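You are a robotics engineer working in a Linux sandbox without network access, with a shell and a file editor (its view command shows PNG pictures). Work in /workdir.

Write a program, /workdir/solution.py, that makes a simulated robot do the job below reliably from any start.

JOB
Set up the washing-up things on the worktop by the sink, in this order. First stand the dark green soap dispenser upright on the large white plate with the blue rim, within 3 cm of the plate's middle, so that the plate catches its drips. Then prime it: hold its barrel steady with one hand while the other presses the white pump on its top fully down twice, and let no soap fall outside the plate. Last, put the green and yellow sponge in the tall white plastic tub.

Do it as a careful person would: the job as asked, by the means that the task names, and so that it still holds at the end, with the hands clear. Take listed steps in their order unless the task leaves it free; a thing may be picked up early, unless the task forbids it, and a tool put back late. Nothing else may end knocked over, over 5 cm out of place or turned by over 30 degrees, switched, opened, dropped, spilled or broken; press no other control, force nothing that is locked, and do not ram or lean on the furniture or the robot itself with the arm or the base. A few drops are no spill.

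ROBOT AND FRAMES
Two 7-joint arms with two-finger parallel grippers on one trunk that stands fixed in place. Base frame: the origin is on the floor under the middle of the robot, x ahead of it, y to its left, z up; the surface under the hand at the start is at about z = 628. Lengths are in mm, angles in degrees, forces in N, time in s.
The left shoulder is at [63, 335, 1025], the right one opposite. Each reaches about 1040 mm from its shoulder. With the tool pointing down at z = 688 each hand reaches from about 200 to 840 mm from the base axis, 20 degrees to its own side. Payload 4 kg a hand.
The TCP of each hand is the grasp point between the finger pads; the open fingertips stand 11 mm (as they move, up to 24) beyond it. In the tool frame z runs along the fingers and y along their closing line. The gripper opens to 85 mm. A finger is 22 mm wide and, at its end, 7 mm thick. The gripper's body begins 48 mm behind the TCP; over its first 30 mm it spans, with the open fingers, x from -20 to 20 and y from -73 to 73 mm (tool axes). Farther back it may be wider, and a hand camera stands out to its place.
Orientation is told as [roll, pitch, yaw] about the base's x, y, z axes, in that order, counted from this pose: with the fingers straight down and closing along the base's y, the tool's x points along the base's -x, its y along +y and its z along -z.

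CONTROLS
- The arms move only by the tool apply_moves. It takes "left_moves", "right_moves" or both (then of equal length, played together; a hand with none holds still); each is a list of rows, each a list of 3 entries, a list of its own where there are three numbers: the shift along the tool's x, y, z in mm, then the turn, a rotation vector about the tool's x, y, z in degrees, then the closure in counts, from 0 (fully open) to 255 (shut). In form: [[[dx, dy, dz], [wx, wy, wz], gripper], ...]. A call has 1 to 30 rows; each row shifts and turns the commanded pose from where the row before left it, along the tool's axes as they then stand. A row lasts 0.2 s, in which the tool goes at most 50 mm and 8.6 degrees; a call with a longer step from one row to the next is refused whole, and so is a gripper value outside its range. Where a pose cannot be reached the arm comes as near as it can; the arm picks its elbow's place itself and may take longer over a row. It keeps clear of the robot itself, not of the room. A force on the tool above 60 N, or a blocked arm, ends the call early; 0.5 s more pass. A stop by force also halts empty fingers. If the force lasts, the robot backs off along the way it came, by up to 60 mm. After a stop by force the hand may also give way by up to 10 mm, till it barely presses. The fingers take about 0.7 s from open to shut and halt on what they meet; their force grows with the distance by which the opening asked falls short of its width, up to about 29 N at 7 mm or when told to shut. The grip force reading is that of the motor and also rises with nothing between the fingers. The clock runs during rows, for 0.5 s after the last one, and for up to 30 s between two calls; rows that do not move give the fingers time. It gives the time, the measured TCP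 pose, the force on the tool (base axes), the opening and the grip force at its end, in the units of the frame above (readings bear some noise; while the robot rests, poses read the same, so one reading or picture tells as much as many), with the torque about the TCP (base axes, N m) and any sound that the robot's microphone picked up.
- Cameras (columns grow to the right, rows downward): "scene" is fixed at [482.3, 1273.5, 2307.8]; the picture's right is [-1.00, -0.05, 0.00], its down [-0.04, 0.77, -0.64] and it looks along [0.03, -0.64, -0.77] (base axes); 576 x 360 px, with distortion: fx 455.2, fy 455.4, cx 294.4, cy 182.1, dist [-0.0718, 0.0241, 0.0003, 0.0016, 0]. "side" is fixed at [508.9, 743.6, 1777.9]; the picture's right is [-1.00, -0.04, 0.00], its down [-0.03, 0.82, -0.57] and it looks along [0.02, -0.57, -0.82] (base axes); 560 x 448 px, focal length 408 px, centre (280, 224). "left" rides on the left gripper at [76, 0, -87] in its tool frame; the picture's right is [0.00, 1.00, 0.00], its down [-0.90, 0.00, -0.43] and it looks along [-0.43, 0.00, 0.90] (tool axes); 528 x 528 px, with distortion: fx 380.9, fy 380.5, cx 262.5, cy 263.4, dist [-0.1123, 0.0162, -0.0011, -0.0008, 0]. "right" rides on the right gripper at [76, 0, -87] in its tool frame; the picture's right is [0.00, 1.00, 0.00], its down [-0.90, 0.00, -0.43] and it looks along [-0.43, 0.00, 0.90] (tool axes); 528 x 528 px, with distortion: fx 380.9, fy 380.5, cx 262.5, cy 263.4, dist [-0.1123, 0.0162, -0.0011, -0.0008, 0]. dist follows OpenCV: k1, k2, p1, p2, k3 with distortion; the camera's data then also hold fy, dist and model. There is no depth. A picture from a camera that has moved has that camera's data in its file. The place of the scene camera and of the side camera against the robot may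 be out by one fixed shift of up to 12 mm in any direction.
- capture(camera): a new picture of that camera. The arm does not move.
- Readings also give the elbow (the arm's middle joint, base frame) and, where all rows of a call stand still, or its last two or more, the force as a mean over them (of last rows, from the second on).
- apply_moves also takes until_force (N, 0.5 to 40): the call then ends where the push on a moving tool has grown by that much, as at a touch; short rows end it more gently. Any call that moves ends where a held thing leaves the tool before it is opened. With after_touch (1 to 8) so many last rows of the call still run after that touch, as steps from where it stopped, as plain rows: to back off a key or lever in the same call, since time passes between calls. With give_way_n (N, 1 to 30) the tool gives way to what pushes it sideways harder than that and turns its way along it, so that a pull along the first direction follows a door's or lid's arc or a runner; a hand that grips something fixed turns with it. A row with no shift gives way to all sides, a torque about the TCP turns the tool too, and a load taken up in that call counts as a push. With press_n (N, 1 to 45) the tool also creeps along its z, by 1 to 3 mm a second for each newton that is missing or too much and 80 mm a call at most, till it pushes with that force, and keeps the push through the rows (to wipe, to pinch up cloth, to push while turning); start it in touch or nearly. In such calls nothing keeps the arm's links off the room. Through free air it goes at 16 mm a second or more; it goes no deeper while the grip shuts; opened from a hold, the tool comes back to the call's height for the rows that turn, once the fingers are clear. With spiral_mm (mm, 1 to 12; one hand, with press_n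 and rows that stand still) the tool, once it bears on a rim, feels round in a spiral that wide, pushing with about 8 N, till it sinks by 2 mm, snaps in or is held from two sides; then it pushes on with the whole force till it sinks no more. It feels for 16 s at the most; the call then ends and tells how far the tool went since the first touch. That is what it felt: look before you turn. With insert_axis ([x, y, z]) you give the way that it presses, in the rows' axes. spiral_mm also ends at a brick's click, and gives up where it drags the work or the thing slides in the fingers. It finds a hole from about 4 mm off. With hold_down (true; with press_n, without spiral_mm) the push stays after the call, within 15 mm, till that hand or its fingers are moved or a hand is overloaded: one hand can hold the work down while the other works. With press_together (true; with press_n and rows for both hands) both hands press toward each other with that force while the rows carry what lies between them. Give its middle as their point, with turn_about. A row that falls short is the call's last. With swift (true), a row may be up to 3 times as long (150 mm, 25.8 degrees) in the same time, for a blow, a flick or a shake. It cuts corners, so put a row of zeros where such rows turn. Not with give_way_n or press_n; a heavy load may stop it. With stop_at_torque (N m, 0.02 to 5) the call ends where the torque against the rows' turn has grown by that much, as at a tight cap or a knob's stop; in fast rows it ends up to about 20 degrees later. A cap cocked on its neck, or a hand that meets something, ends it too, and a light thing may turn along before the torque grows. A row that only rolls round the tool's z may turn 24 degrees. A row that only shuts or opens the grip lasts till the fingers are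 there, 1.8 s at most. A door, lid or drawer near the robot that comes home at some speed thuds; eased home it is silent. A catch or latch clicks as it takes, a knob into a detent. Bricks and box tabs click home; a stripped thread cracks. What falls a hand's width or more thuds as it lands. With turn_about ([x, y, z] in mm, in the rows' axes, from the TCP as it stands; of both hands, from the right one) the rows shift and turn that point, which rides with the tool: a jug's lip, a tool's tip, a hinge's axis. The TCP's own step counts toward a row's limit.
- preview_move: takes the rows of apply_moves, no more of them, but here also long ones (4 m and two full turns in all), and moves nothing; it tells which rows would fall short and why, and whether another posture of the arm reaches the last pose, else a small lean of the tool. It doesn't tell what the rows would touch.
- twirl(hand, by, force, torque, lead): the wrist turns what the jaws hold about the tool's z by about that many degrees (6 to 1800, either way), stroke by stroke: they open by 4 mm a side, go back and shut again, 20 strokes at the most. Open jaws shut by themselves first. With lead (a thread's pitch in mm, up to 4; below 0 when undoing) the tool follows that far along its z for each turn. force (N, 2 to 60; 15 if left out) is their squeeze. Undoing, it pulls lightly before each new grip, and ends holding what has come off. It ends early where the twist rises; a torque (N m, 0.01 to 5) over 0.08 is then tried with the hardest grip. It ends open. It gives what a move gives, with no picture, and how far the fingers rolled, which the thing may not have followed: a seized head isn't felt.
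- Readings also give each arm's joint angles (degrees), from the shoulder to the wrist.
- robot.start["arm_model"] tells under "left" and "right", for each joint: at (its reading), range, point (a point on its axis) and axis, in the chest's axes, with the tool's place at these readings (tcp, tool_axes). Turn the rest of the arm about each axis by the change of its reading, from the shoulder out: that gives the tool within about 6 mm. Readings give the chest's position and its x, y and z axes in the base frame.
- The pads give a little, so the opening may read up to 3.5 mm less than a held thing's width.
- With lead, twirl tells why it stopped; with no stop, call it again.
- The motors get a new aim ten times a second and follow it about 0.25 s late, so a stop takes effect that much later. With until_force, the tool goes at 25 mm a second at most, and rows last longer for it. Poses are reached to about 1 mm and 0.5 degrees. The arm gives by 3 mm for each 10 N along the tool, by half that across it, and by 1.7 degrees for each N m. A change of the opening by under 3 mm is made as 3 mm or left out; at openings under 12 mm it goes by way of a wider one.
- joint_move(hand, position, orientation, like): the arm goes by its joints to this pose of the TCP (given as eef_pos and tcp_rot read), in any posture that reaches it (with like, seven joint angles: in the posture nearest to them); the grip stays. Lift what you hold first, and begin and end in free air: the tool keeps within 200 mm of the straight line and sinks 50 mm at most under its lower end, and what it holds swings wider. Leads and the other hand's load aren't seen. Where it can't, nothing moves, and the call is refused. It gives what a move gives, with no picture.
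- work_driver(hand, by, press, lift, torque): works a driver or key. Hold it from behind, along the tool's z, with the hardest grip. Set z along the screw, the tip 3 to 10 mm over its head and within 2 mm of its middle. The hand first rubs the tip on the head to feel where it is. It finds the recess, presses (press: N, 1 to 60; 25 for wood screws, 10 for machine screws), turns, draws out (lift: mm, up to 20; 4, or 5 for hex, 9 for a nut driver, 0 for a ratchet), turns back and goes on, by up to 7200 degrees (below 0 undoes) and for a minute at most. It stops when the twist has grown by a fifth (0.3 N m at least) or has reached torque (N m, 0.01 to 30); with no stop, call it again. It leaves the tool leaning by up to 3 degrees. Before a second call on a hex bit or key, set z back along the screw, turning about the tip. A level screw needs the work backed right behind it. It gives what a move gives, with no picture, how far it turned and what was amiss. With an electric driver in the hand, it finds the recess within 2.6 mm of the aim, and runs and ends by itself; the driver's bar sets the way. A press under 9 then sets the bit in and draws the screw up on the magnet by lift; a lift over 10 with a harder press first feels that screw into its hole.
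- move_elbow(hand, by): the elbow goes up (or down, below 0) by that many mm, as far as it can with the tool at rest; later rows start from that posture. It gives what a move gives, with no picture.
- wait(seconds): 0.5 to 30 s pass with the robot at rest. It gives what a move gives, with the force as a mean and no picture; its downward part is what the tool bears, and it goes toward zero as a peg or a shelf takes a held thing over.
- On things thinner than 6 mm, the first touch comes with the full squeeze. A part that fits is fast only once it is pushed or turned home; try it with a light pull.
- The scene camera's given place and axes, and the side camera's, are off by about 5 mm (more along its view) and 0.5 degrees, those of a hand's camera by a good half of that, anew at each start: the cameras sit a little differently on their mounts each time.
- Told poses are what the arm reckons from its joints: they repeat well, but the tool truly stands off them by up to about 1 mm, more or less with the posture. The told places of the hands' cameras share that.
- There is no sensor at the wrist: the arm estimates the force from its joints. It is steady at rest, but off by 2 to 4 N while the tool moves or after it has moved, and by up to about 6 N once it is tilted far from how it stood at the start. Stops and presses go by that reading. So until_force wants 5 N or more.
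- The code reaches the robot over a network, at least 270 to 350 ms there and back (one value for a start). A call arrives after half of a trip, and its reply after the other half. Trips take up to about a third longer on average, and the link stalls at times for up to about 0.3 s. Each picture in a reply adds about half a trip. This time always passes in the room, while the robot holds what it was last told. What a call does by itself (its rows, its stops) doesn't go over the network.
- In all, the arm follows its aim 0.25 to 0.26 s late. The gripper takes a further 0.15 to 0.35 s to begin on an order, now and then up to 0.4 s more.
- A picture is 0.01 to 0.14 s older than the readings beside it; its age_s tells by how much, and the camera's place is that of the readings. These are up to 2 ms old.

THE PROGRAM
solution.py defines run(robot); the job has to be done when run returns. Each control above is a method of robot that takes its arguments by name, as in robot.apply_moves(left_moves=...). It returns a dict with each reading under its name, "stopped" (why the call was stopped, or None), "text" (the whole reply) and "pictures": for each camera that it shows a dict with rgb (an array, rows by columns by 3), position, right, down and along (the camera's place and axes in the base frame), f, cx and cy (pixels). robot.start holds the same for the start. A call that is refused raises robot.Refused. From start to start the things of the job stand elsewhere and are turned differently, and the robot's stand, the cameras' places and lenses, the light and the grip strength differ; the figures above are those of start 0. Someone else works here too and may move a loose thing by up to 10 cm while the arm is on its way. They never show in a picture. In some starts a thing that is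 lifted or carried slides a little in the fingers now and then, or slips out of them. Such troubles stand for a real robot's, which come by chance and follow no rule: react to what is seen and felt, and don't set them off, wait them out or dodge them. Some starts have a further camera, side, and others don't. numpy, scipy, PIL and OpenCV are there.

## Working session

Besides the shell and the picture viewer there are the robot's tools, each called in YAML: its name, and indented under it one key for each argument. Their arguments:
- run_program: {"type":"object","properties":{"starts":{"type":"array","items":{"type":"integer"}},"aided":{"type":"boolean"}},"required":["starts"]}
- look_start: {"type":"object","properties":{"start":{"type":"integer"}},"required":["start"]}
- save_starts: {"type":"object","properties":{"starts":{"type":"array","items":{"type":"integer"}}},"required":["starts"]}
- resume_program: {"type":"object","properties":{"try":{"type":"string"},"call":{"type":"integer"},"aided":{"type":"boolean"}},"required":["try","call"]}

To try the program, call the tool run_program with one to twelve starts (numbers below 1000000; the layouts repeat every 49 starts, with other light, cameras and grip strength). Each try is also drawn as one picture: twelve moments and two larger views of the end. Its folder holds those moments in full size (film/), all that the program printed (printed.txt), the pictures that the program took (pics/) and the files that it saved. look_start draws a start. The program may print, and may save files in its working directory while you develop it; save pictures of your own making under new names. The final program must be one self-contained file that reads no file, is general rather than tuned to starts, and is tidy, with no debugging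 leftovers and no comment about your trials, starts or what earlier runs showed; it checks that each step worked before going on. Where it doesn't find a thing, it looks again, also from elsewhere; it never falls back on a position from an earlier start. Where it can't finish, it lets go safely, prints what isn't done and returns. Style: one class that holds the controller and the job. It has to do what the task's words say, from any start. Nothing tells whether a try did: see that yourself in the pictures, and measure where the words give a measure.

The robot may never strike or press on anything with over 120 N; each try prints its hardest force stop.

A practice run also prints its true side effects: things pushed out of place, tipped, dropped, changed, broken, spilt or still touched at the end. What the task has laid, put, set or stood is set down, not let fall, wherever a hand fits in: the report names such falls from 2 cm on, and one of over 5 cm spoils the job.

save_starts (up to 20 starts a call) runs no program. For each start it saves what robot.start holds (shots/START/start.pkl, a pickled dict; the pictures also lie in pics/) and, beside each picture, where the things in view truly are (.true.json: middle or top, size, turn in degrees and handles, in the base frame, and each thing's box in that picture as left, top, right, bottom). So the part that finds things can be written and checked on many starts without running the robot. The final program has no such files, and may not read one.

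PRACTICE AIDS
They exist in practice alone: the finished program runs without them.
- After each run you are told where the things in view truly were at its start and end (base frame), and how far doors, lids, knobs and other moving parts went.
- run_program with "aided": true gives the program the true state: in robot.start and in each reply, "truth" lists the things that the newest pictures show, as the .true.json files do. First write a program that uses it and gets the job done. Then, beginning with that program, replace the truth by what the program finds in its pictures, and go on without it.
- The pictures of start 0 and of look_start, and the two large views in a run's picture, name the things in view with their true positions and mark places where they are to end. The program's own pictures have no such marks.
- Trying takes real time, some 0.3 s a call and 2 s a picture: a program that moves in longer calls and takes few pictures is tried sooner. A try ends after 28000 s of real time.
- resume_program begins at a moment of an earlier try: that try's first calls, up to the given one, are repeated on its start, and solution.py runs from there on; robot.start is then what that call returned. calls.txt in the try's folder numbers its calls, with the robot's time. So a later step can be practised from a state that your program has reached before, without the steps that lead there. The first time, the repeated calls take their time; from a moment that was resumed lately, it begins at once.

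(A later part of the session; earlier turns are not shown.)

```bash
cd /workdir; cat src/20_room.py src/30_move.py
```

```text
    # ------------------------------------------------------------------ keeping clear

    @staticmethod
    def fingertip(gap):
        """How far the fingertips stand beyond the TCP."""
        return 24 - 13 * (gap / OPEN) ** 2.7

    @classmethod
    def hand_balls(cls, gap):
        """The gripper, its camera and the wrist as balls (x, y, z, radius) in the tool frame."""
        tip = cls.fingertip(gap)
        knuckle, crank = np.array([gap / 2 + 20, tip - 45]), np.array([57 + gap / 14, -68 - gap / 6])
        balls = [(0, 0, -64, 18), (0, 0, -122, 42), (0, 0, -160, 42), (0, 0, -205, 45), (0, 0, -255, 48),
                 (0, 0, -309, 56), (84, 0, -97, 21), (56, 0, -114, 10), (62, 0, -155, 21)]
        for side in (-1, 1):
            balls += [(x, side * (gap / 2 + 6.5), tip - back, 7) for x in (-5, 5) for back in (6, 18, 30)]
            balls += [(x, *(knuckle + (crank - knuckle) * share) * [side, 1], 11.5)
                      for x in (-5, 5) for share in (0, 0.5, 1)]
            balls += [(0, side * 24, -72, 21), (62, side * 30, -155, 21)]
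            balls += [(-42, side * 9, z, 18) for z in (-92, -107)]
        return np.array(balls, float)

    @staticmethod
    def placed(balls, place, axes):
        """Balls given in the tool frame, in the base frame."""
        centres = place[..., None, :] + balls[..., :3] @ np.swapaxes(axes, -1, -2)
        return np.concatenate([centres, np.broadcast_to(balls[..., 3:], centres.shape[:-1] + (1,))], -1)

    def arm_balls(self, hand, joints):
        points = self.forward(self.arms[hand], joints)[2]
        centres = self.spread(points[..., [1, 3, 5], :], 5)[..., 2:-1, :]
        return np.concatenate([centres, np.full(centres.shape[:-1] + (1,), 56.0)], -1)

    def hand_with_load(self, hand):
        """A hand as it is now and what it holds, as balls in the tool frame."""
        balls = self.hand_balls(self.gap(hand))
        return balls if self.load[hand] is None else np.concatenate([balls, self.load[hand]])

    def body(self, hand, joints):
        """The whole arm with its hand, as balls."""
        place, axes = self.forward(self.arms[hand], joints)[:2]
        return np.concatenate([self.placed(self.hand_with_load(hand), place, axes), self.arm_balls(hand, joints)], -2)

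    def balls_of(self, name):
        """The dispenser or the sponge as balls, where it was last seen."""
        thing = self.things[name]
        if name == "sponge":
            centres = self.choices(np.linspace(-37, 37, 6), (-22, 0, 22), (-7, 7)).T
            return self.placed(np.insert(centres, 3, 10, 1), thing["place"], thing["axes"])
        balls = [(0, 0, 38, 38), (0, 0, 64, 38), (0, 0, 86, 29), (0, 0, 115, 16), (0, 0, 148, 16)]
        balls += [(along, 0, NOZZLE_HEIGHT, 6) for along in (25, 37, 49, 60)]
        balls += [(*(28 * self.level(heading)[:2]), 10, 11) for heading in np.arange(0, 360, 45.0)]
        return self.placed(np.array(balls, float), thing["place"], thing["axes"])

    def posts_of(self, name):
        """A thing as upright posts: x, y, radius, foot and top."""
        thing = self.things[name]
        x, y, foot = thing["place"]
        if name in VESSELS:
            radius, height = VESSELS[name][0][-1]
            return [(x, y, radius, foot, foot + height)]
        if name == "dispenser" and thing["axes"][2, 2] > 0.9:
            spout = thing["place"] + np.outer((25, 38, 50, 61), thing["axes"][:, 0])
            return ([(x, y, 38, foot, foot + 92), (x, y, 27, foot, foot + 104), (x, y, 15, foot, foot + 160)]
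                    + [(*point[:2], 6, foot + 148, foot + 158) for point in spout])
        balls = self.balls_of(name)[:9] if name == "dispenser" else self.placed(
            np.insert(self.choices((-30, 0, 30), (-15, 15), (0,)).T, 3, 18, 1), thing["place"], thing["axes"])
        return [(x, y, radius, z - radius, z + radius) for x, y, z, radius in balls]

    def obstacles(self, hand, without=()):
        """What a hand has to keep clear of: boxes, upright posts, the hanging bags, the tub and the other arm."""
        other = HANDS[hand == "left"]
        room = {"boxes": np.array(UNSEEN, float), "posts": [TRUNK], "bags": [], "tub": None,
                "arm": self.body(other, self.joints(other))}
        if self.corner is not None:
            shift = np.array([*self.corner, 0, WORKTOP, WORKTOP])
            boxes = np.array(BOXES) + (*self.corner, WORKTOP)
            room["boxes"] = boxes if self.clutter is not None else np.concatenate([boxes, room["boxes"][:1]])
            room["posts"] += [*(np.array(POSTS) + shift), *(self.clutter or ())]
            room["bags"] = np.array(BAGS) + shift
        for name in set(self.things) - set(without):
            if name == "tub":
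                room["tub"] = self.things[name]["place"]
            else:
                room["posts"] += self.posts_of(name)
        return room

    @staticmethod
    def clearance(balls, room, bag_give=0.0):
        """The least distance between any of the balls and the room. The bags may swing by bag_give."""
        x, y, z, radius = np.moveaxis(balls.astype(np.float32), -1, 0)
        least = np.full(x.shape, 1000, np.float32)

        def outside(*gaps):
            inside = np.minimum(np.maximum.reduce(gaps), 0)
            return inside + np.sqrt(sum(np.maximum(gap, 0) ** 2 for gap in gaps))

        for low, high in room["boxes"].tolist():
            least = np.minimum(least, outside(*(np.maximum(a - v, v - b) for v, a, b in zip((x, y, z), low, high))))
        for posts, give in ((room["posts"], 0.0), (room["bags"], bag_give)):
            for px, py, size, foot, top in np.array(posts, float).tolist():
                sideways = np.sqrt((x - px) ** 2 + (y - py) ** 2) - size
                least = np.minimum(least, give + outside(sideways, np.maximum(foot - z, z - top)))
        if room["tub"] is not None:
            px, py, foot = room["tub"].tolist()
            wall = np.interp(z - foot, *np.array(TUB).T[::-1]) - 1.5
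            sideways = np.abs(np.sqrt((x - px) ** 2 + (y - py) ** 2) - wall) - 1.5
            least = np.minimum(least, outside(sideways, z - foot - TUB[-1][1]))
        low, high = (np.quantile(balls[..., :3].reshape(-1, 3), share, axis=0) for share in (0, 1))
        for px, py, pz, size in room["arm"].tolist():
            if np.all(np.abs(np.clip((px, py, pz), low, high) - (px, py, pz)) < size + 110):
                least = np.minimum(least, np.sqrt((x - px) ** 2 + (y - py) ** 2 + (z - pz) ** 2) - size - 6)
        return (least - radius).min(-1)

    # ------------------------------------------------------------------ planning and moving

    def rank(self, hand, corners, shape, room, cost, wanted=15.0, bag_give=0.0, keep=60):
        """Rates candidate paths (a stack of lists of poses) for one hand, whose shape is given as balls.

        Gives a cost for each, infinite where the arm cannot do it, the posture to begin it in and
        its clearance. Only the paths that suit the hand best are tried on the arm.
        """
        paths = self.spread(corners, 4)
        balls = self.placed(shape, paths[..., :3], self.axes(paths))
        shoulder, wrist = self.arms[hand]["point"][[1, 5]]
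        span = np.linalg.norm(paths[..., :3] - 309.5 * self.axes(paths)[..., 2] - shoulder, axis=-1)
        near = np.flatnonzero((span.max(-1) < np.linalg.norm(wrist - shoulder) - 2) & (span.min(-1) > 255))
        total, begin, clear = np.full(len(paths), np.inf), np.zeros((len(paths), 7)), np.full(len(paths), -99.0)
        if not len(near):
            return total, begin, clear
        clear[near] = self.clearance(balls[near], room, bag_give).min(-1)
        cost = cost + 10 * np.maximum(wanted - clear, 0) ** 1.3 + 0.5 * np.maximum(span.max(-1) - 690, 0)
        near = near[np.argsort(cost[near])[:keep]]
        swivel, flipped = self.choices((-25, 0, 25, 50), (0, 1))
        first = np.repeat(paths[near, None, 0], len(swivel), 1)
        paths = self.spread(corners[near], max(4, int(np.abs(np.diff(corners[near, :, 3:], axis=1)).max(initial=0) / 12)))
        postures, faults = self.follow(hand, self.posture(hand, first, swivel, flipped > 0), paths[:, None])
        arm_clear = self.clearance(self.arm_balls(hand, postures), room).min(-1)
        strain = (2 * np.maximum(20 - self.slack(hand, postures).min(-1), 0) + 0.1 * np.abs(swivel) + 15 * flipped
                  + 0.1 * np.abs(postures[..., 0, [2, 4]]).sum(-1)
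                  + 2 * np.maximum(40 - arm_clear, 0) + 0.5 * np.abs(np.diff(postures, axis=-2)).max((-1, -2), initial=0))
        strain[(faults.max(-1) > 0) | (arm_clear < 8)] = np.inf
        best = strain.argmin(1)
        total[near] = cost[near] + strain.min(1)
        begin[near] = postures[np.arange(len(near)), best, 0]
        return total, begin, clear

    def route(self, start, goal, scatter, judge):
        """The cheapest way found from start to goal, straight or by two corners.

        judge takes a stack of densely sampled ways and gives their costs and their faults.
        """
        straight = self.spread(np.array([start, goal]), 3)
        cost, fault = judge(self.spread(straight[None], 9))
        best, lowest, faulty = straight[[0, -1]], cost[0] + 200 * fault[0], fault[0]
        if lowest < 5:
            return best
        for attempt in range(4):
            middle, width = straight[1:3], np.array([scatter, scatter]) * (1 + attempt / 2)
            for _ in range(9):
                ways = np.repeat(straight[None], 70, 0)
                ways[:, 1:3] = middle + width * self.random.normal(size=(70, *width.shape))
                cost, fault = judge(self.spread(ways, 9))
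                lengths = np.linalg.norm(np.diff(ways, axis=1) / np.maximum(scatter, 1), axis=-1).sum(1)
                cost = cost + 200 * fault + 5 * lengths - 5 * np.linalg.norm((goal - start) / np.maximum(scatter, 1))
                order = np.argsort(cost)
                if cost[order[0]] < lowest:
                    best, lowest, faulty = ways[order[0]], cost[order[0]], fault[order[0]]
                middle, width = ways[order[:8], 1:3].mean(0), 0.4 * width + 0.6 * ways[order[:8], 1:3].std(0)
            if not faulty:
                return best
        raise Setback("no clear way for the arm")

    @staticmethod
    def crowding(clear, wanted):
        """Cost and fault of ways, from the clearance along them. A way's ends excuse what is next to them."""
        index = np.arange(clear.shape[-1])
        owed = np.minimum(clear[:, :1] + 3 * index, clear[:, -1:] + 3 * index[::-1]) - 2
        return (0.3 * np.maximum(np.minimum(owed, wanted) - clear, 0).sum(-1),
                np.maximum(np.minimum(owed, 0.3 * wanted) - clear, 0).sum(-1))

    def call(self, control, **arguments):
        try:
            self.state = getattr(self.robot, control)(**arguments)
        except self.robot.Refused as refusal:
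            raise Setback(f"{control} was refused: {refusal}") from None
        return self.state["stopped"]

    def travel(self, hand, goal):
        """Takes an empty hand through free air into a posture."""
        room, start = self.obstacles(hand), self.joints(hand)
        if np.abs(goal - start).max() < 1:
            return

        def judge(ways):
            cost, fault = self.crowding(self.clearance(self.body(hand, ways), room), 45)
            return cost, fault + np.maximum(-self.slack(hand, ways)[:, 1:], 0).sum(-1)

        way = self.route(start, goal, np.array([15, 15, 15, 15, 20, 20, 25.0]), judge)
        for leg in zip(way, way[1:]):
            for joints in self.spread(np.array(leg), int(np.abs(leg[1] - leg[0]).max() / 70) + 1)[1:]:
                place, axes = self.forward(self.arms[hand], joints)[:2]
                angles = Rotation.from_matrix(axes @ np.diag([-1.0, 1, -1])).as_euler("xyz", degrees=True)
                stopped = self.call("joint_move", hand=hand, position=place.tolist(), orientation=angles.tolist(),
                                    like=joints.tolist())
                if stopped or np.linalg.norm(self.tool(hand)[0] - place) > 8:
                    raise Setback(f"the {hand} arm did not get through ({stopped})")

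    def choose(self, hand, corners, shape, room, cost, wanted, least, bag_give=0.0):
        """The best of the candidate paths with at least this clearance: its poses, its first posture, its cost."""
        cost, begin, clear = self.rank(hand, corners, shape, room, cost, wanted, bag_give)
        cost[clear < least] = np.inf
        best = cost.argmin()
        return corners[best], begin[best], cost[best]

    def go_to(self, hand, poses, cost):
        """Takes an empty hand to the best of the poses that it can reach with room to spare."""
        _, begin, cost = self.choose(hand, poses[:, None], self.hand_with_load(hand), self.obstacles(hand), cost, 30, 10)
        if cost == np.inf:
            raise Setback(f"no free place for the {hand} hand")
        self.travel(hand, begin)

    def counts(self, hand):
        return int(np.clip(round(np.interp(self.asked_gap[hand], (0, 24.8, 52, OPEN), (255, 180, 100, 0))), 0, 255))

    def slide(self, hand, *corners, pace=20.0, **options):
        """Moves a tool in straight legs, pace mm a row. Tells whether an until_force touch ended it."""
        way = np.array([self.pose(hand), *corners])
        way[:, 3] += 360 * np.round((way[0, 3] - way[1, 3]) / 360) * (np.arange(len(way)) > 0)
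        path = [way[:1]]
        for leg in zip(way, way[1:]):
            change = leg[1] - leg[0]
            steps = int(max(np.linalg.norm(change[:3]) / pace, np.abs(change[3:]).sum() / 4)) + 1
            path.append(self.spread(np.array(leg), steps)[1:])
        path = np.concatenate(path)
        for first in range(1, len(path), 30):
            part, (place, axes), rows = path[first:first + 30], self.tool(hand), []
            for pose, turned in zip(part, self.axes(part)):
                turn = Rotation.from_matrix(axes.T @ turned).as_rotvec(degrees=True)
                rows.append([((pose[:3] - place) @ axes).tolist(), turn.tolist(), self.counts(hand)])
                place, axes = pose[:3], turned
            stopped = self.call("apply_moves", **{f"{hand}_moves": rows}, **options)
            if stopped and "until_force" in options:
                return True
            if stopped or np.linalg.norm(self.tool(hand)[0] - place) > 6 or np.trace(self.tool(hand)[1].T @ axes) < 2.996:
                raise Setback(f"the {hand} hand did not get through ({stopped})")
        return False

    def nudge(self, hand, rise, pace):
        """Moves a tool's aim up or down, whatever holds the tool back."""
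        steps = int(np.ceil(abs(rise) / pace))
        row = [(self.tool(hand)[1][2] * rise / steps).tolist(), [0, 0, 0], self.counts(hand)]
        stopped = self.call("apply_moves", **{f"{hand}_moves": [row] * steps})
        if stopped:
            raise Setback(f"the {hand} hand was stopped ({stopped})")

    def set_gap(self, hand, gap):
        """Drives the fingers to an opening and gives the opening that they stop at."""
        self.asked_gap[hand] = gap
        self.call("apply_moves", **{f"{hand}_moves": [[[0, 0, 0], [0, 0, 0], self.counts(hand)]]})
        return self.gap(hand)

    def rate_ways(self, hand, ways, room, bag_give):
        """The clearance along ways that begin where the hand is, and how far each is from being workable."""
        postures, faults = self.follow(hand, np.tile(self.joints(hand), (len(ways), 1)), ways)
        clear = self.clearance(self.placed(self.hand_with_load(hand), ways[..., :3], self.axes(ways)), room, bag_give)
        return np.minimum(clear, self.clearance(self.arm_balls(hand, postures), room)), faults[:, 1:].sum(-1)

    def carry(self, hand, name, goal):
        """Takes a held thing to a pose, as low as it can and over the worktop rather than the basin."""
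        start, room = self.pose(hand), self.obstacles(hand, without=[name])
        goal = self.shifted(goal, turn=360 * np.round((start[3] - goal[3]) / 360))
        basin = self.corner + np.array(BASIN)

        def judge(ways):
            clear, faults = self.rate_ways(hand, ways, room, 15)
            cost, fault = self.crowding(clear, 22)
            steps = np.linalg.norm(np.diff(ways[..., :3], axis=1), axis=-1)
            exposed = np.all((ways[..., :2] > basin[0]) & (ways[..., :2] < basin[1]), -1) | (ways[..., 0] < self.corner[0] + 30)
            high = np.maximum(ways[..., 2] - max(start[2], goal[2]), 0)
            return cost + (steps * (0.06 * exposed + 0.001 * high)[:, 1:]).sum(-1), fault + faults

        self.slide(hand, *self.route(start, goal, np.array([70, 70, 25, 20, 4.0]), judge)[1:])

    def back_off(self, hand):
        """Draws an open hand straight out of wherever it is."""
        ahead, aside, up = self.choices((0, -40, -80), (-30, 0, 30), (0, 25, 70, 120))
        start = np.tile(self.pose(hand), (len(up), 1))
        ways = self.spread(np.stack([start, self.shifted(start, ahead, aside, up)], 1), 12)
        clear, faults = self.rate_ways(hand, ways, self.obstacles(hand), 15)
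        if clear[0, 0] < 20:
            cost = 10 * np.maximum(clear[:, 0] - clear.min(1), 0) - np.minimum(clear[:, -1], 30) + 100 * faults
            self.slide(hand, ways[np.argmin(cost + 0.05 * np.abs(aside) + 0.02 * (up - ahead)), -1], pace=12)
```

```bash
cd /workdir; cat src/40_see.py src/45_find.py
```

```text
    # ------------------------------------------------------------------ seeing

    def look(self, hand):
        return self.view(hand, self.robot.capture(camera=hand)["pictures"][hand])

    def view(self, hand, picture):
        """A hand's picture freed of distortion, with each pixel rated from -1 to 1 for every colour."""
        lens = np.array([[picture["f"], 0, picture["cx"]], [0, picture.get("fy", picture["f"]), picture["cy"]], [0, 0, 1]])
        grid = cv2.initUndistortRectifyMap(lens, np.array(picture.get("dist", np.zeros(5))), None, PINHOLE,
                                           (PICTURE, PICTURE), cv2.CV_32FC1)
        rgb = cv2.GaussianBlur(cv2.remap(picture["rgb"].astype(np.float32), *grid, cv2.INTER_LINEAR), (0, 0), 0.7)
        view = {"hand": hand, "told": np.array(picture["position"], float), "tool": self.tool(hand)[1],
                "matrix": PINHOLE @ np.array([picture["right"], picture["down"], picture["along"]])}
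        shade = np.log(rgb + 12)
        if self.gap(hand) > OPEN - 1:
            self.calibrate(view, shade[..., 1])
        seen = cv2.remap(np.ones(picture["rgb"].shape[:2], np.uint8), *grid, cv2.INTER_NEAREST)
        view["seen"] = cv2.erode(seen, np.ones((5, 5))).astype(np.float32) * ~self.hidden(view)
        view.update({name: (2 * share - 1) * view["seen"] for name, share in self.colours(rgb, shade).items()})
        return view

    @staticmethod
    def colours(rgb, shade):
        def rising(values, low, high):
            return np.clip((values - low) / (high - low), 0, 1).astype(np.float32)

        def blurred(values, width):
            return cv2.GaussianBlur(values, (0, 0), width)

        red, light, blue = shade[..., 0] - shade[..., 1], rgb[..., 1], shade[..., 2] - shade[..., 1]
        yellow = rising(-blue - red, 0.35, 0.5) * rising(red, -0.05, 0.05) * rising(light, 70, 90)
        wood = rising(red, 0.09, 0.2) * rising(rgb[..., 0] - light, 12, 22) * (1 - yellow)
        nearby = np.maximum(cv2.dilate(light, np.ones((7, 7))), 140)
        white = rising(light / nearby, 0.55, 0.75) * rising(np.abs(red), 0.16, 0.09) * rising(np.abs(blue), 0.24, 0.16)
        rim, scourer = rising(blue - red, 0.12, 0.25) * rising(light, 55, 75), rising(-red, 0.3, 0.42) * rising(-blue, 0.1, 0.2)
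        glow = (rgb[..., 0] / 255) ** 2.2 - (light / 255) ** 2.2
        usual = (cv2.blur(glow * wood, (151, 151)) + 1e-4) / (cv2.blur(wood, (151, 151)) + 1e-3)
        busy = blurred(np.sqrt((cv2.Sobel(shade, -1, 1, 0) ** 2 + cv2.Sobel(shade, -1, 0, 1) ** 2).sum(-1)), 1.5)
        glassy = np.maximum(rising(glow / usual, 0.6, 0.3), rising(busy, 0.5, 1.1)) * (1 - rising(blurred(rim + scourer, 4), 0.1, 0.4))
        return {"wood": wood, "white": white, "rim": rim, "china": np.maximum(white, rim), "scourer": scourer,
                "sponge": np.maximum(scourer, yellow), "glass": glassy * (1 - blurred(white, 2)) + 0.5 * blurred(white, 2),
                "bottle": rising(-red, -0.06, 0.1) * rising(blue, 0.06, -0.02) * rising(light, 135, 105) * (1 - scourer)}

    def calibrate(self, view, shade):
        """Gathers evidence on how far a hand's camera sits from its told place, from the edges of the open pads."""
        hand, (place, axes) = view["hand"], self.tool(view["hand"])
        slopes = [cv2.Sobel(cv2.GaussianBlur(shade, (0, 0), 0.8), -1, *order) for order in ((1, 0), (0, 1))]
        for edge in np.concatenate([np.array(PAD_EDGES) * [1, side, 1] for side in (-1, 1)]):
            points = place + self.spread(edge, int(np.linalg.norm(edge[1] - edge[0]) / 5) + 2) @ axes.T
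            spots = (points - view["told"] - (MOUNTS @ axes.T)[:, None]) @ view["matrix"].T
            spots = (spots[..., :2] / spots[..., 2:]).astype(np.float32)
            along = (spots[:, -1] - spots[:, 0]).mean(0)
            across = (slopes[0] * along[1] - slopes[1] * along[0]) / np.linalg.norm(along)
            self.mount_score[hand] += np.sqrt(np.abs(cv2.remap(across, spots, None, cv2.INTER_LINEAR).mean(1))) * len(points)

    def eye(self, view):
        return view["told"] + view["tool"] @ MOUNTS[self.mount_score[view["hand"]].argmax()]

    def project(self, view, points):
        spots = (points - self.eye(view)) @ view["matrix"].T
        return spots[..., :2] / np.maximum(spots[..., 2:], 1)

    def sample(self, view, colour, points):
        spots = self.project(view, points)
        return ndimage.map_coordinates(view[colour], np.moveaxis(spots[..., ::-1], -1, 0), order=1)

    @staticmethod
    def rays(view, step):
        """The directions in which squares of step by step pixels look."""
        pixels = np.broadcast_arrays(*np.meshgrid(*[np.arange((step - 1) / 2, PICTURE, step)] * 2), 1)
        rays = np.stack(pixels, -1) @ np.linalg.inv(view["matrix"]).T
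        return rays / np.linalg.norm(rays, axis=-1, keepdims=True)

    def hidden(self, view):
        """The pixels that the robot's own hands, and what they hold, may cover."""
        rays = self.rays(view, 4)
        covered = np.zeros(rays.shape[:2], bool)
        for hand in HANDS:
            balls = self.placed(self.hand_with_load(hand), *self.tool(hand))
            for *centre, radius in balls if hand == view["hand"] else [*balls, *self.arm_balls(hand, self.joints(hand))]:
                offset = centre - self.eye(view)
                if np.linalg.norm(offset) > radius + 30:
                    covered |= rays @ offset > np.sqrt(offset @ offset - (radius + 3) ** 2)
        return np.kron(covered, np.ones((4, 4), bool))

    @classmethod
    def turned(cls, outline):
        """Points on an upright body of revolution."""
        circle = cls.level(np.arange(0, 360, 10.0))
        return np.concatenate([circle * radius + [0, 0, height] for radius, height in outline])

    def paint(self, view, parts):
        """A patch of the picture in which each convex part is painted with its number, and where the patch lies."""
        spots = [np.clip(self.project(view, points), -2000, 2000) for points, _ in parts]
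        low = np.clip(np.concatenate(spots).min(0) - 9, 0, PICTURE).astype(int)
        high = np.clip(np.concatenate(spots).max(0) + 10, 0, PICTURE).astype(int)
        patch = np.zeros(np.maximum(high - low, 0)[::-1], np.uint8)
        for number, part in enumerate(spots if patch.size else (), 1):
            cv2.fillConvexPoly(patch, cv2.convexHull(np.round((part - low) * 16).astype(np.int32)), number, shift=4)
        return patch, (slice(low[1], high[1]), slice(low[0], high[0]))

    def match(self, views, parts):
        """How well convex parts, each with its colour, explain the views: 1 is perfect, 0 says nothing."""
        colours = sorted({colour for _, colour in parts if colour})
        agreed, seen, whole = np.zeros((3, 2, len(colours)))
        for view in views:
            patch, window = self.paint(view, parts)
            for index, colour in enumerate(colours if patch.any() else ()):
                inside = np.array([False] + [own == colour for _, own in parts], np.uint8)[patch]
                around = cv2.dilate(inside, np.ones((3, 3)), iterations=7) * (patch == 0)
                for row, (mask, sign) in enumerate(((inside, 1), (around, -1))):
                    agreed[row, index] += sign * np.sum(view[colour][window] * mask)
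                    seen[row, index] += np.sum(view["seen"][window] * mask)
                    whole[row, index] += np.count_nonzero(mask)
        return float(np.mean(agreed / (0.85 * seen + 0.15 * whole + 150)))

    def fit(self, views, model, seeds, steps):
        """The best match of a model and its parameters, climbing from the best seeds."""
        results, begun = [], []
        for _, best in sorted(((self.match(views, model(*seed)), tuple(seed)) for seed in seeds), reverse=True)[:12]:
            if len(begun) == 3 or any(np.all(np.abs(np.subtract(best, seed)) < 5 * np.array(steps)) for seed in begun):
                continue
            begun.append(best)
            for scale in (1, 0.4):
                simplex = best + np.vstack([np.zeros(len(steps)), np.diag(steps) * scale])
                found = optimize.minimize(lambda guess: -self.match(views, model(*guess)), best, method="Nelder-Mead",
                                          options={"initial_simplex": simplex, "xatol": 0.2, "fatol": 1e-3, "maxfev": 150})
                best = found.x
            if np.all(np.abs(best - begun[-1])[:2] < 45):
                results.append((-found.fun, best))
        return max(results, key=lambda result: result[0], default=(0.0, None))

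    def seeds(self, views, colour, region, height, radius):
        """Places in a region (two corners) around which the views mostly show a colour at some height."""
        x, y = self.choices(*(np.arange(low, high, np.clip(radius / 3, 12, 25)) for low, high in zip(*region)))
        points = np.stack([x, y, np.full(len(x), height)], -1)
        around = points[:, None] + 0.6 * radius * self.level(np.arange(0, 360, 45.0))
        rating = sum(self.sample(view, colour, around).mean(1) for view in views)
        return points[[index for index in np.argsort(-rating)[:250] if rating[index] > 0.1], :2]

    @staticmethod
    def masked(view, keep):
        return {key: layer * keep if np.shape(layer) == keep.shape else layer for key, layer in view.items()}

    def blank(self, views, names):
        """The views with these things, as far as they are known, taken out."""
        parts = [part for name in names if name in self.things for part in self.parts(name, self.things[name])]
        views = list(views)
        for index, view in enumerate(views if parts else ()):
            patch, window = self.paint(view, parts)
            covered = np.zeros((PICTURE, PICTURE), np.uint8)
            covered[window] = patch
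            views[index] = self.masked(view, cv2.dilate(covered, np.ones((7, 7))) == 0)
        return views

    def over_wood(self, view):
        """The pixels that have the wooden part of the worktop, or its upstand, behind them."""
        eye, rays = self.eye(view), self.rays(view, 1)
        spots = eye[:2] + rays[..., :2] * (eye[2] - WORKTOP) / np.maximum(-rays[..., 2:], 1e-3) - self.corner
        return np.all((spots > 4) & (spots < (720, WORK_AREA[1][1] + 50)), -1)

    # ------------------------------------------------------------------ finding things

    def find_corner(self, views):
        """Notes where the wood ends: at the worktop's front edge and at the sink's left side."""
        def edge(places, others, order):
            points = np.stack(np.broadcast_arrays(places[:, None], others, WORKTOP), -1)[..., order]
            wood = [sum(self.sample(view, "wood", points + side * np.eye(3)[order[0]]) for view in views) for side in (-4, 4)]
            step = ndimage.gaussian_filter1d((np.clip(wood[1], -1, 1) - np.clip(wood[0], -1, 1)).mean(1), 3)
            return places[step.argmax()], step.max() > 0.8

        front, clear = edge(np.arange(100.0, 500), np.arange(-300.0, 500, 10), [0, 1, 2])
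        side, also = edge(np.arange(-500.0, 350), front + np.arange(70.0, 450, 10), [1, 0, 2])
        if clear and also:
            self.corner = np.array([front, side])
        return clear and also

    def ground(self, x, y):
        """The point of the worktop, the sink's ledge or the plate at which a thing would stand."""
        if "plate" in self.things and np.linalg.norm(self.things["plate"]["place"][:2] - (x, y)) < PLATE_RADIUS - 30:
            return np.array([x, y, WORKTOP + PLATE_FLOOR])
        return np.array([x, y, WORKTOP + LEDGE * np.clip((self.corner[1] - y + 30) / 20, 0, 1)])

    def parts(self, name, thing):
        """A thing's convex parts, each as points and a colour.

        The glass's middle, and the barrel's edges and lower part, take on the colour of what is around them.
        """
        if name in VESSELS:
            parts = [(self.turned(VESSELS[name][0]), VESSELS[name][1])]
            parts += [(self.turned([(18, 12), (29, 112)]), None)] * (name == "glass")
        elif name == "sponge":
            parts = [(self.choices(*[(-0.5, 0.5)] * 3).T * SPONGE, "sponge")]
        else:
            tube = self.turned([(NOZZLE_RADIUS, 10), (NOZZLE_RADIUS, NOZZLE_LENGTH)])[::3, ::-1] + [0, 0, NOZZLE_HEIGHT]
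            parts = [(self.turned(BARREL), None), (self.turned([(34, 55), (34, 85), (12, 110)]), "bottle"),
                     (self.turned(COLLAR), "bottle"), (self.turned(STEM), "white"), (self.turned(HEAD), "white"), (tube, "white")]
        return [(thing["place"] + points @ thing.get("axes", np.eye(3)).T, colour) for points, colour in parts]

    def find(self, name, views):
        """Looks for a thing in the views and notes where it is. Tells whether it was found."""
        if name in VESSELS:
            thing = self.find_vessel(name, views)
        else:
            thing = self.find_sponge(views) if name == "sponge" else self.find_dispenser(views)
        if thing:
            self.things[name] = thing
        return bool(thing)

    def find_vessel(self, name, views):
        def thing(x, y):
            return {"place": np.array([x, y, WORKTOP + LEDGE * (name == "bowl")])}

        outline, colour = VESSELS[name]
        views = self.blank(views, {"plate", "dispenser", *(("tub", "sponge") if name == "glass" else ())} - {name})
        if name == "glass":
            views = [self.masked(view, self.over_wood(view)) for view in views]
        region = self.corner + np.array(LEDGE_AREA if name == "bowl" else WORK_AREA)
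        seeds = self.seeds(views, colour, region, WORKTOP + outline[-1][1] / 3, outline[-1][0])
        score, best = self.fit(views, lambda x, y: self.parts(name, thing(x, y)), seeds, (10, 10))
        return score > (0.36 if name == "glass" else 0.55) and {**thing(*best), "score": score}

    def find_dispenser(self, views):
        """The standing dispenser: its foot, and its axes along the nozzle, across and upward."""
        def thing(x, y, nozzle=0.0):
            return {"place": self.ground(x, y), "axes": Rotation.from_euler("z", nozzle, degrees=True).as_matrix()}

        region = self.corner + np.array([(WORK_AREA[0][0], LEDGE_AREA[0][1]), WORK_AREA[1]])
        seeds = self.seeds(views, "bottle", region, WORKTOP + 85, 36)
        score, best = self.fit(views, lambda x, y: self.parts("dispenser", thing(x, y))[:-1], seeds, (8, 8))
        if score < 0.2:
            return None
        seeds = [(*best, nozzle) for nozzle in range(-180, 180, 6)]
        score, best = self.fit(views, lambda *guess: self.parts("dispenser", thing(*guess)), seeds, (2, 2, 6))
        return score > 0.3 and {**thing(*best), "score": score}

    def find_sponge(self, views):
        """The sponge, resting on any of its sides: its middle, and its axes along its length, width and thickness."""
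        def thing(x, y, heading):
            axes = np.insert(self.level(np.array([heading, heading + 90.0])), upward, (0, 0, 1), 0).T
            return {"place": self.ground(x, y) + (0, 0, SPONGE[upward] / 2 + 1), "axes": axes}

        fits = []
        for upward in (2, 1, 0):
            spots = self.seeds(views, "sponge", self.corner + np.array(WORK_AREA), WORKTOP + SPONGE[upward] / 2, 20)
            seeds = [(*spot, heading) for spot in spots for heading in (0, 45, 90, 135)]
            score, best = self.fit(views, lambda *guess: self.parts("sponge", thing(*guess)), seeds, (8, 8, 12))
            if score > 0.6:
                fits.append({**thing(*best), "score": score})
        return max(fits, key=lambda found: found["score"], default=None)

    def find_clutter(self, views):
        """Covers whatever else lies low on the worktop with posts."""
        x, y = self.choices(*(np.arange(low, high, 5.0) for low, high in zip(*(self.corner + np.array(WORK_AREA)))))
        points = np.stack([x, y, np.full(len(x), WORKTOP + 18)], -1)
        wood = np.array([self.sample(view, "wood", points) for view in self.blank(views, self.things)])
        taken = (wood.min(0) < -0.5) & (wood.max(0) < 0.5) & (y > self.corner[1] + 15) & (x > self.corner[0] + 15)
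        taken = ndimage.binary_opening(taken.reshape(len(set(x)), -1), np.ones((3, 3))).ravel()
        points, self.clutter = points[taken, :2], []
        while len(points) and len(self.clutter) < 30:
            near = np.linalg.norm(points[:, None] - points, axis=-1) < 24
            group = near[near.sum(1).argmax()]
            middle = points[group].mean(0)
            self.clutter.append((*middle, np.linalg.norm(points[group] - middle, axis=1).max() + 4, WORKTOP, WORKTOP + 40))
            points = points[~group]
```

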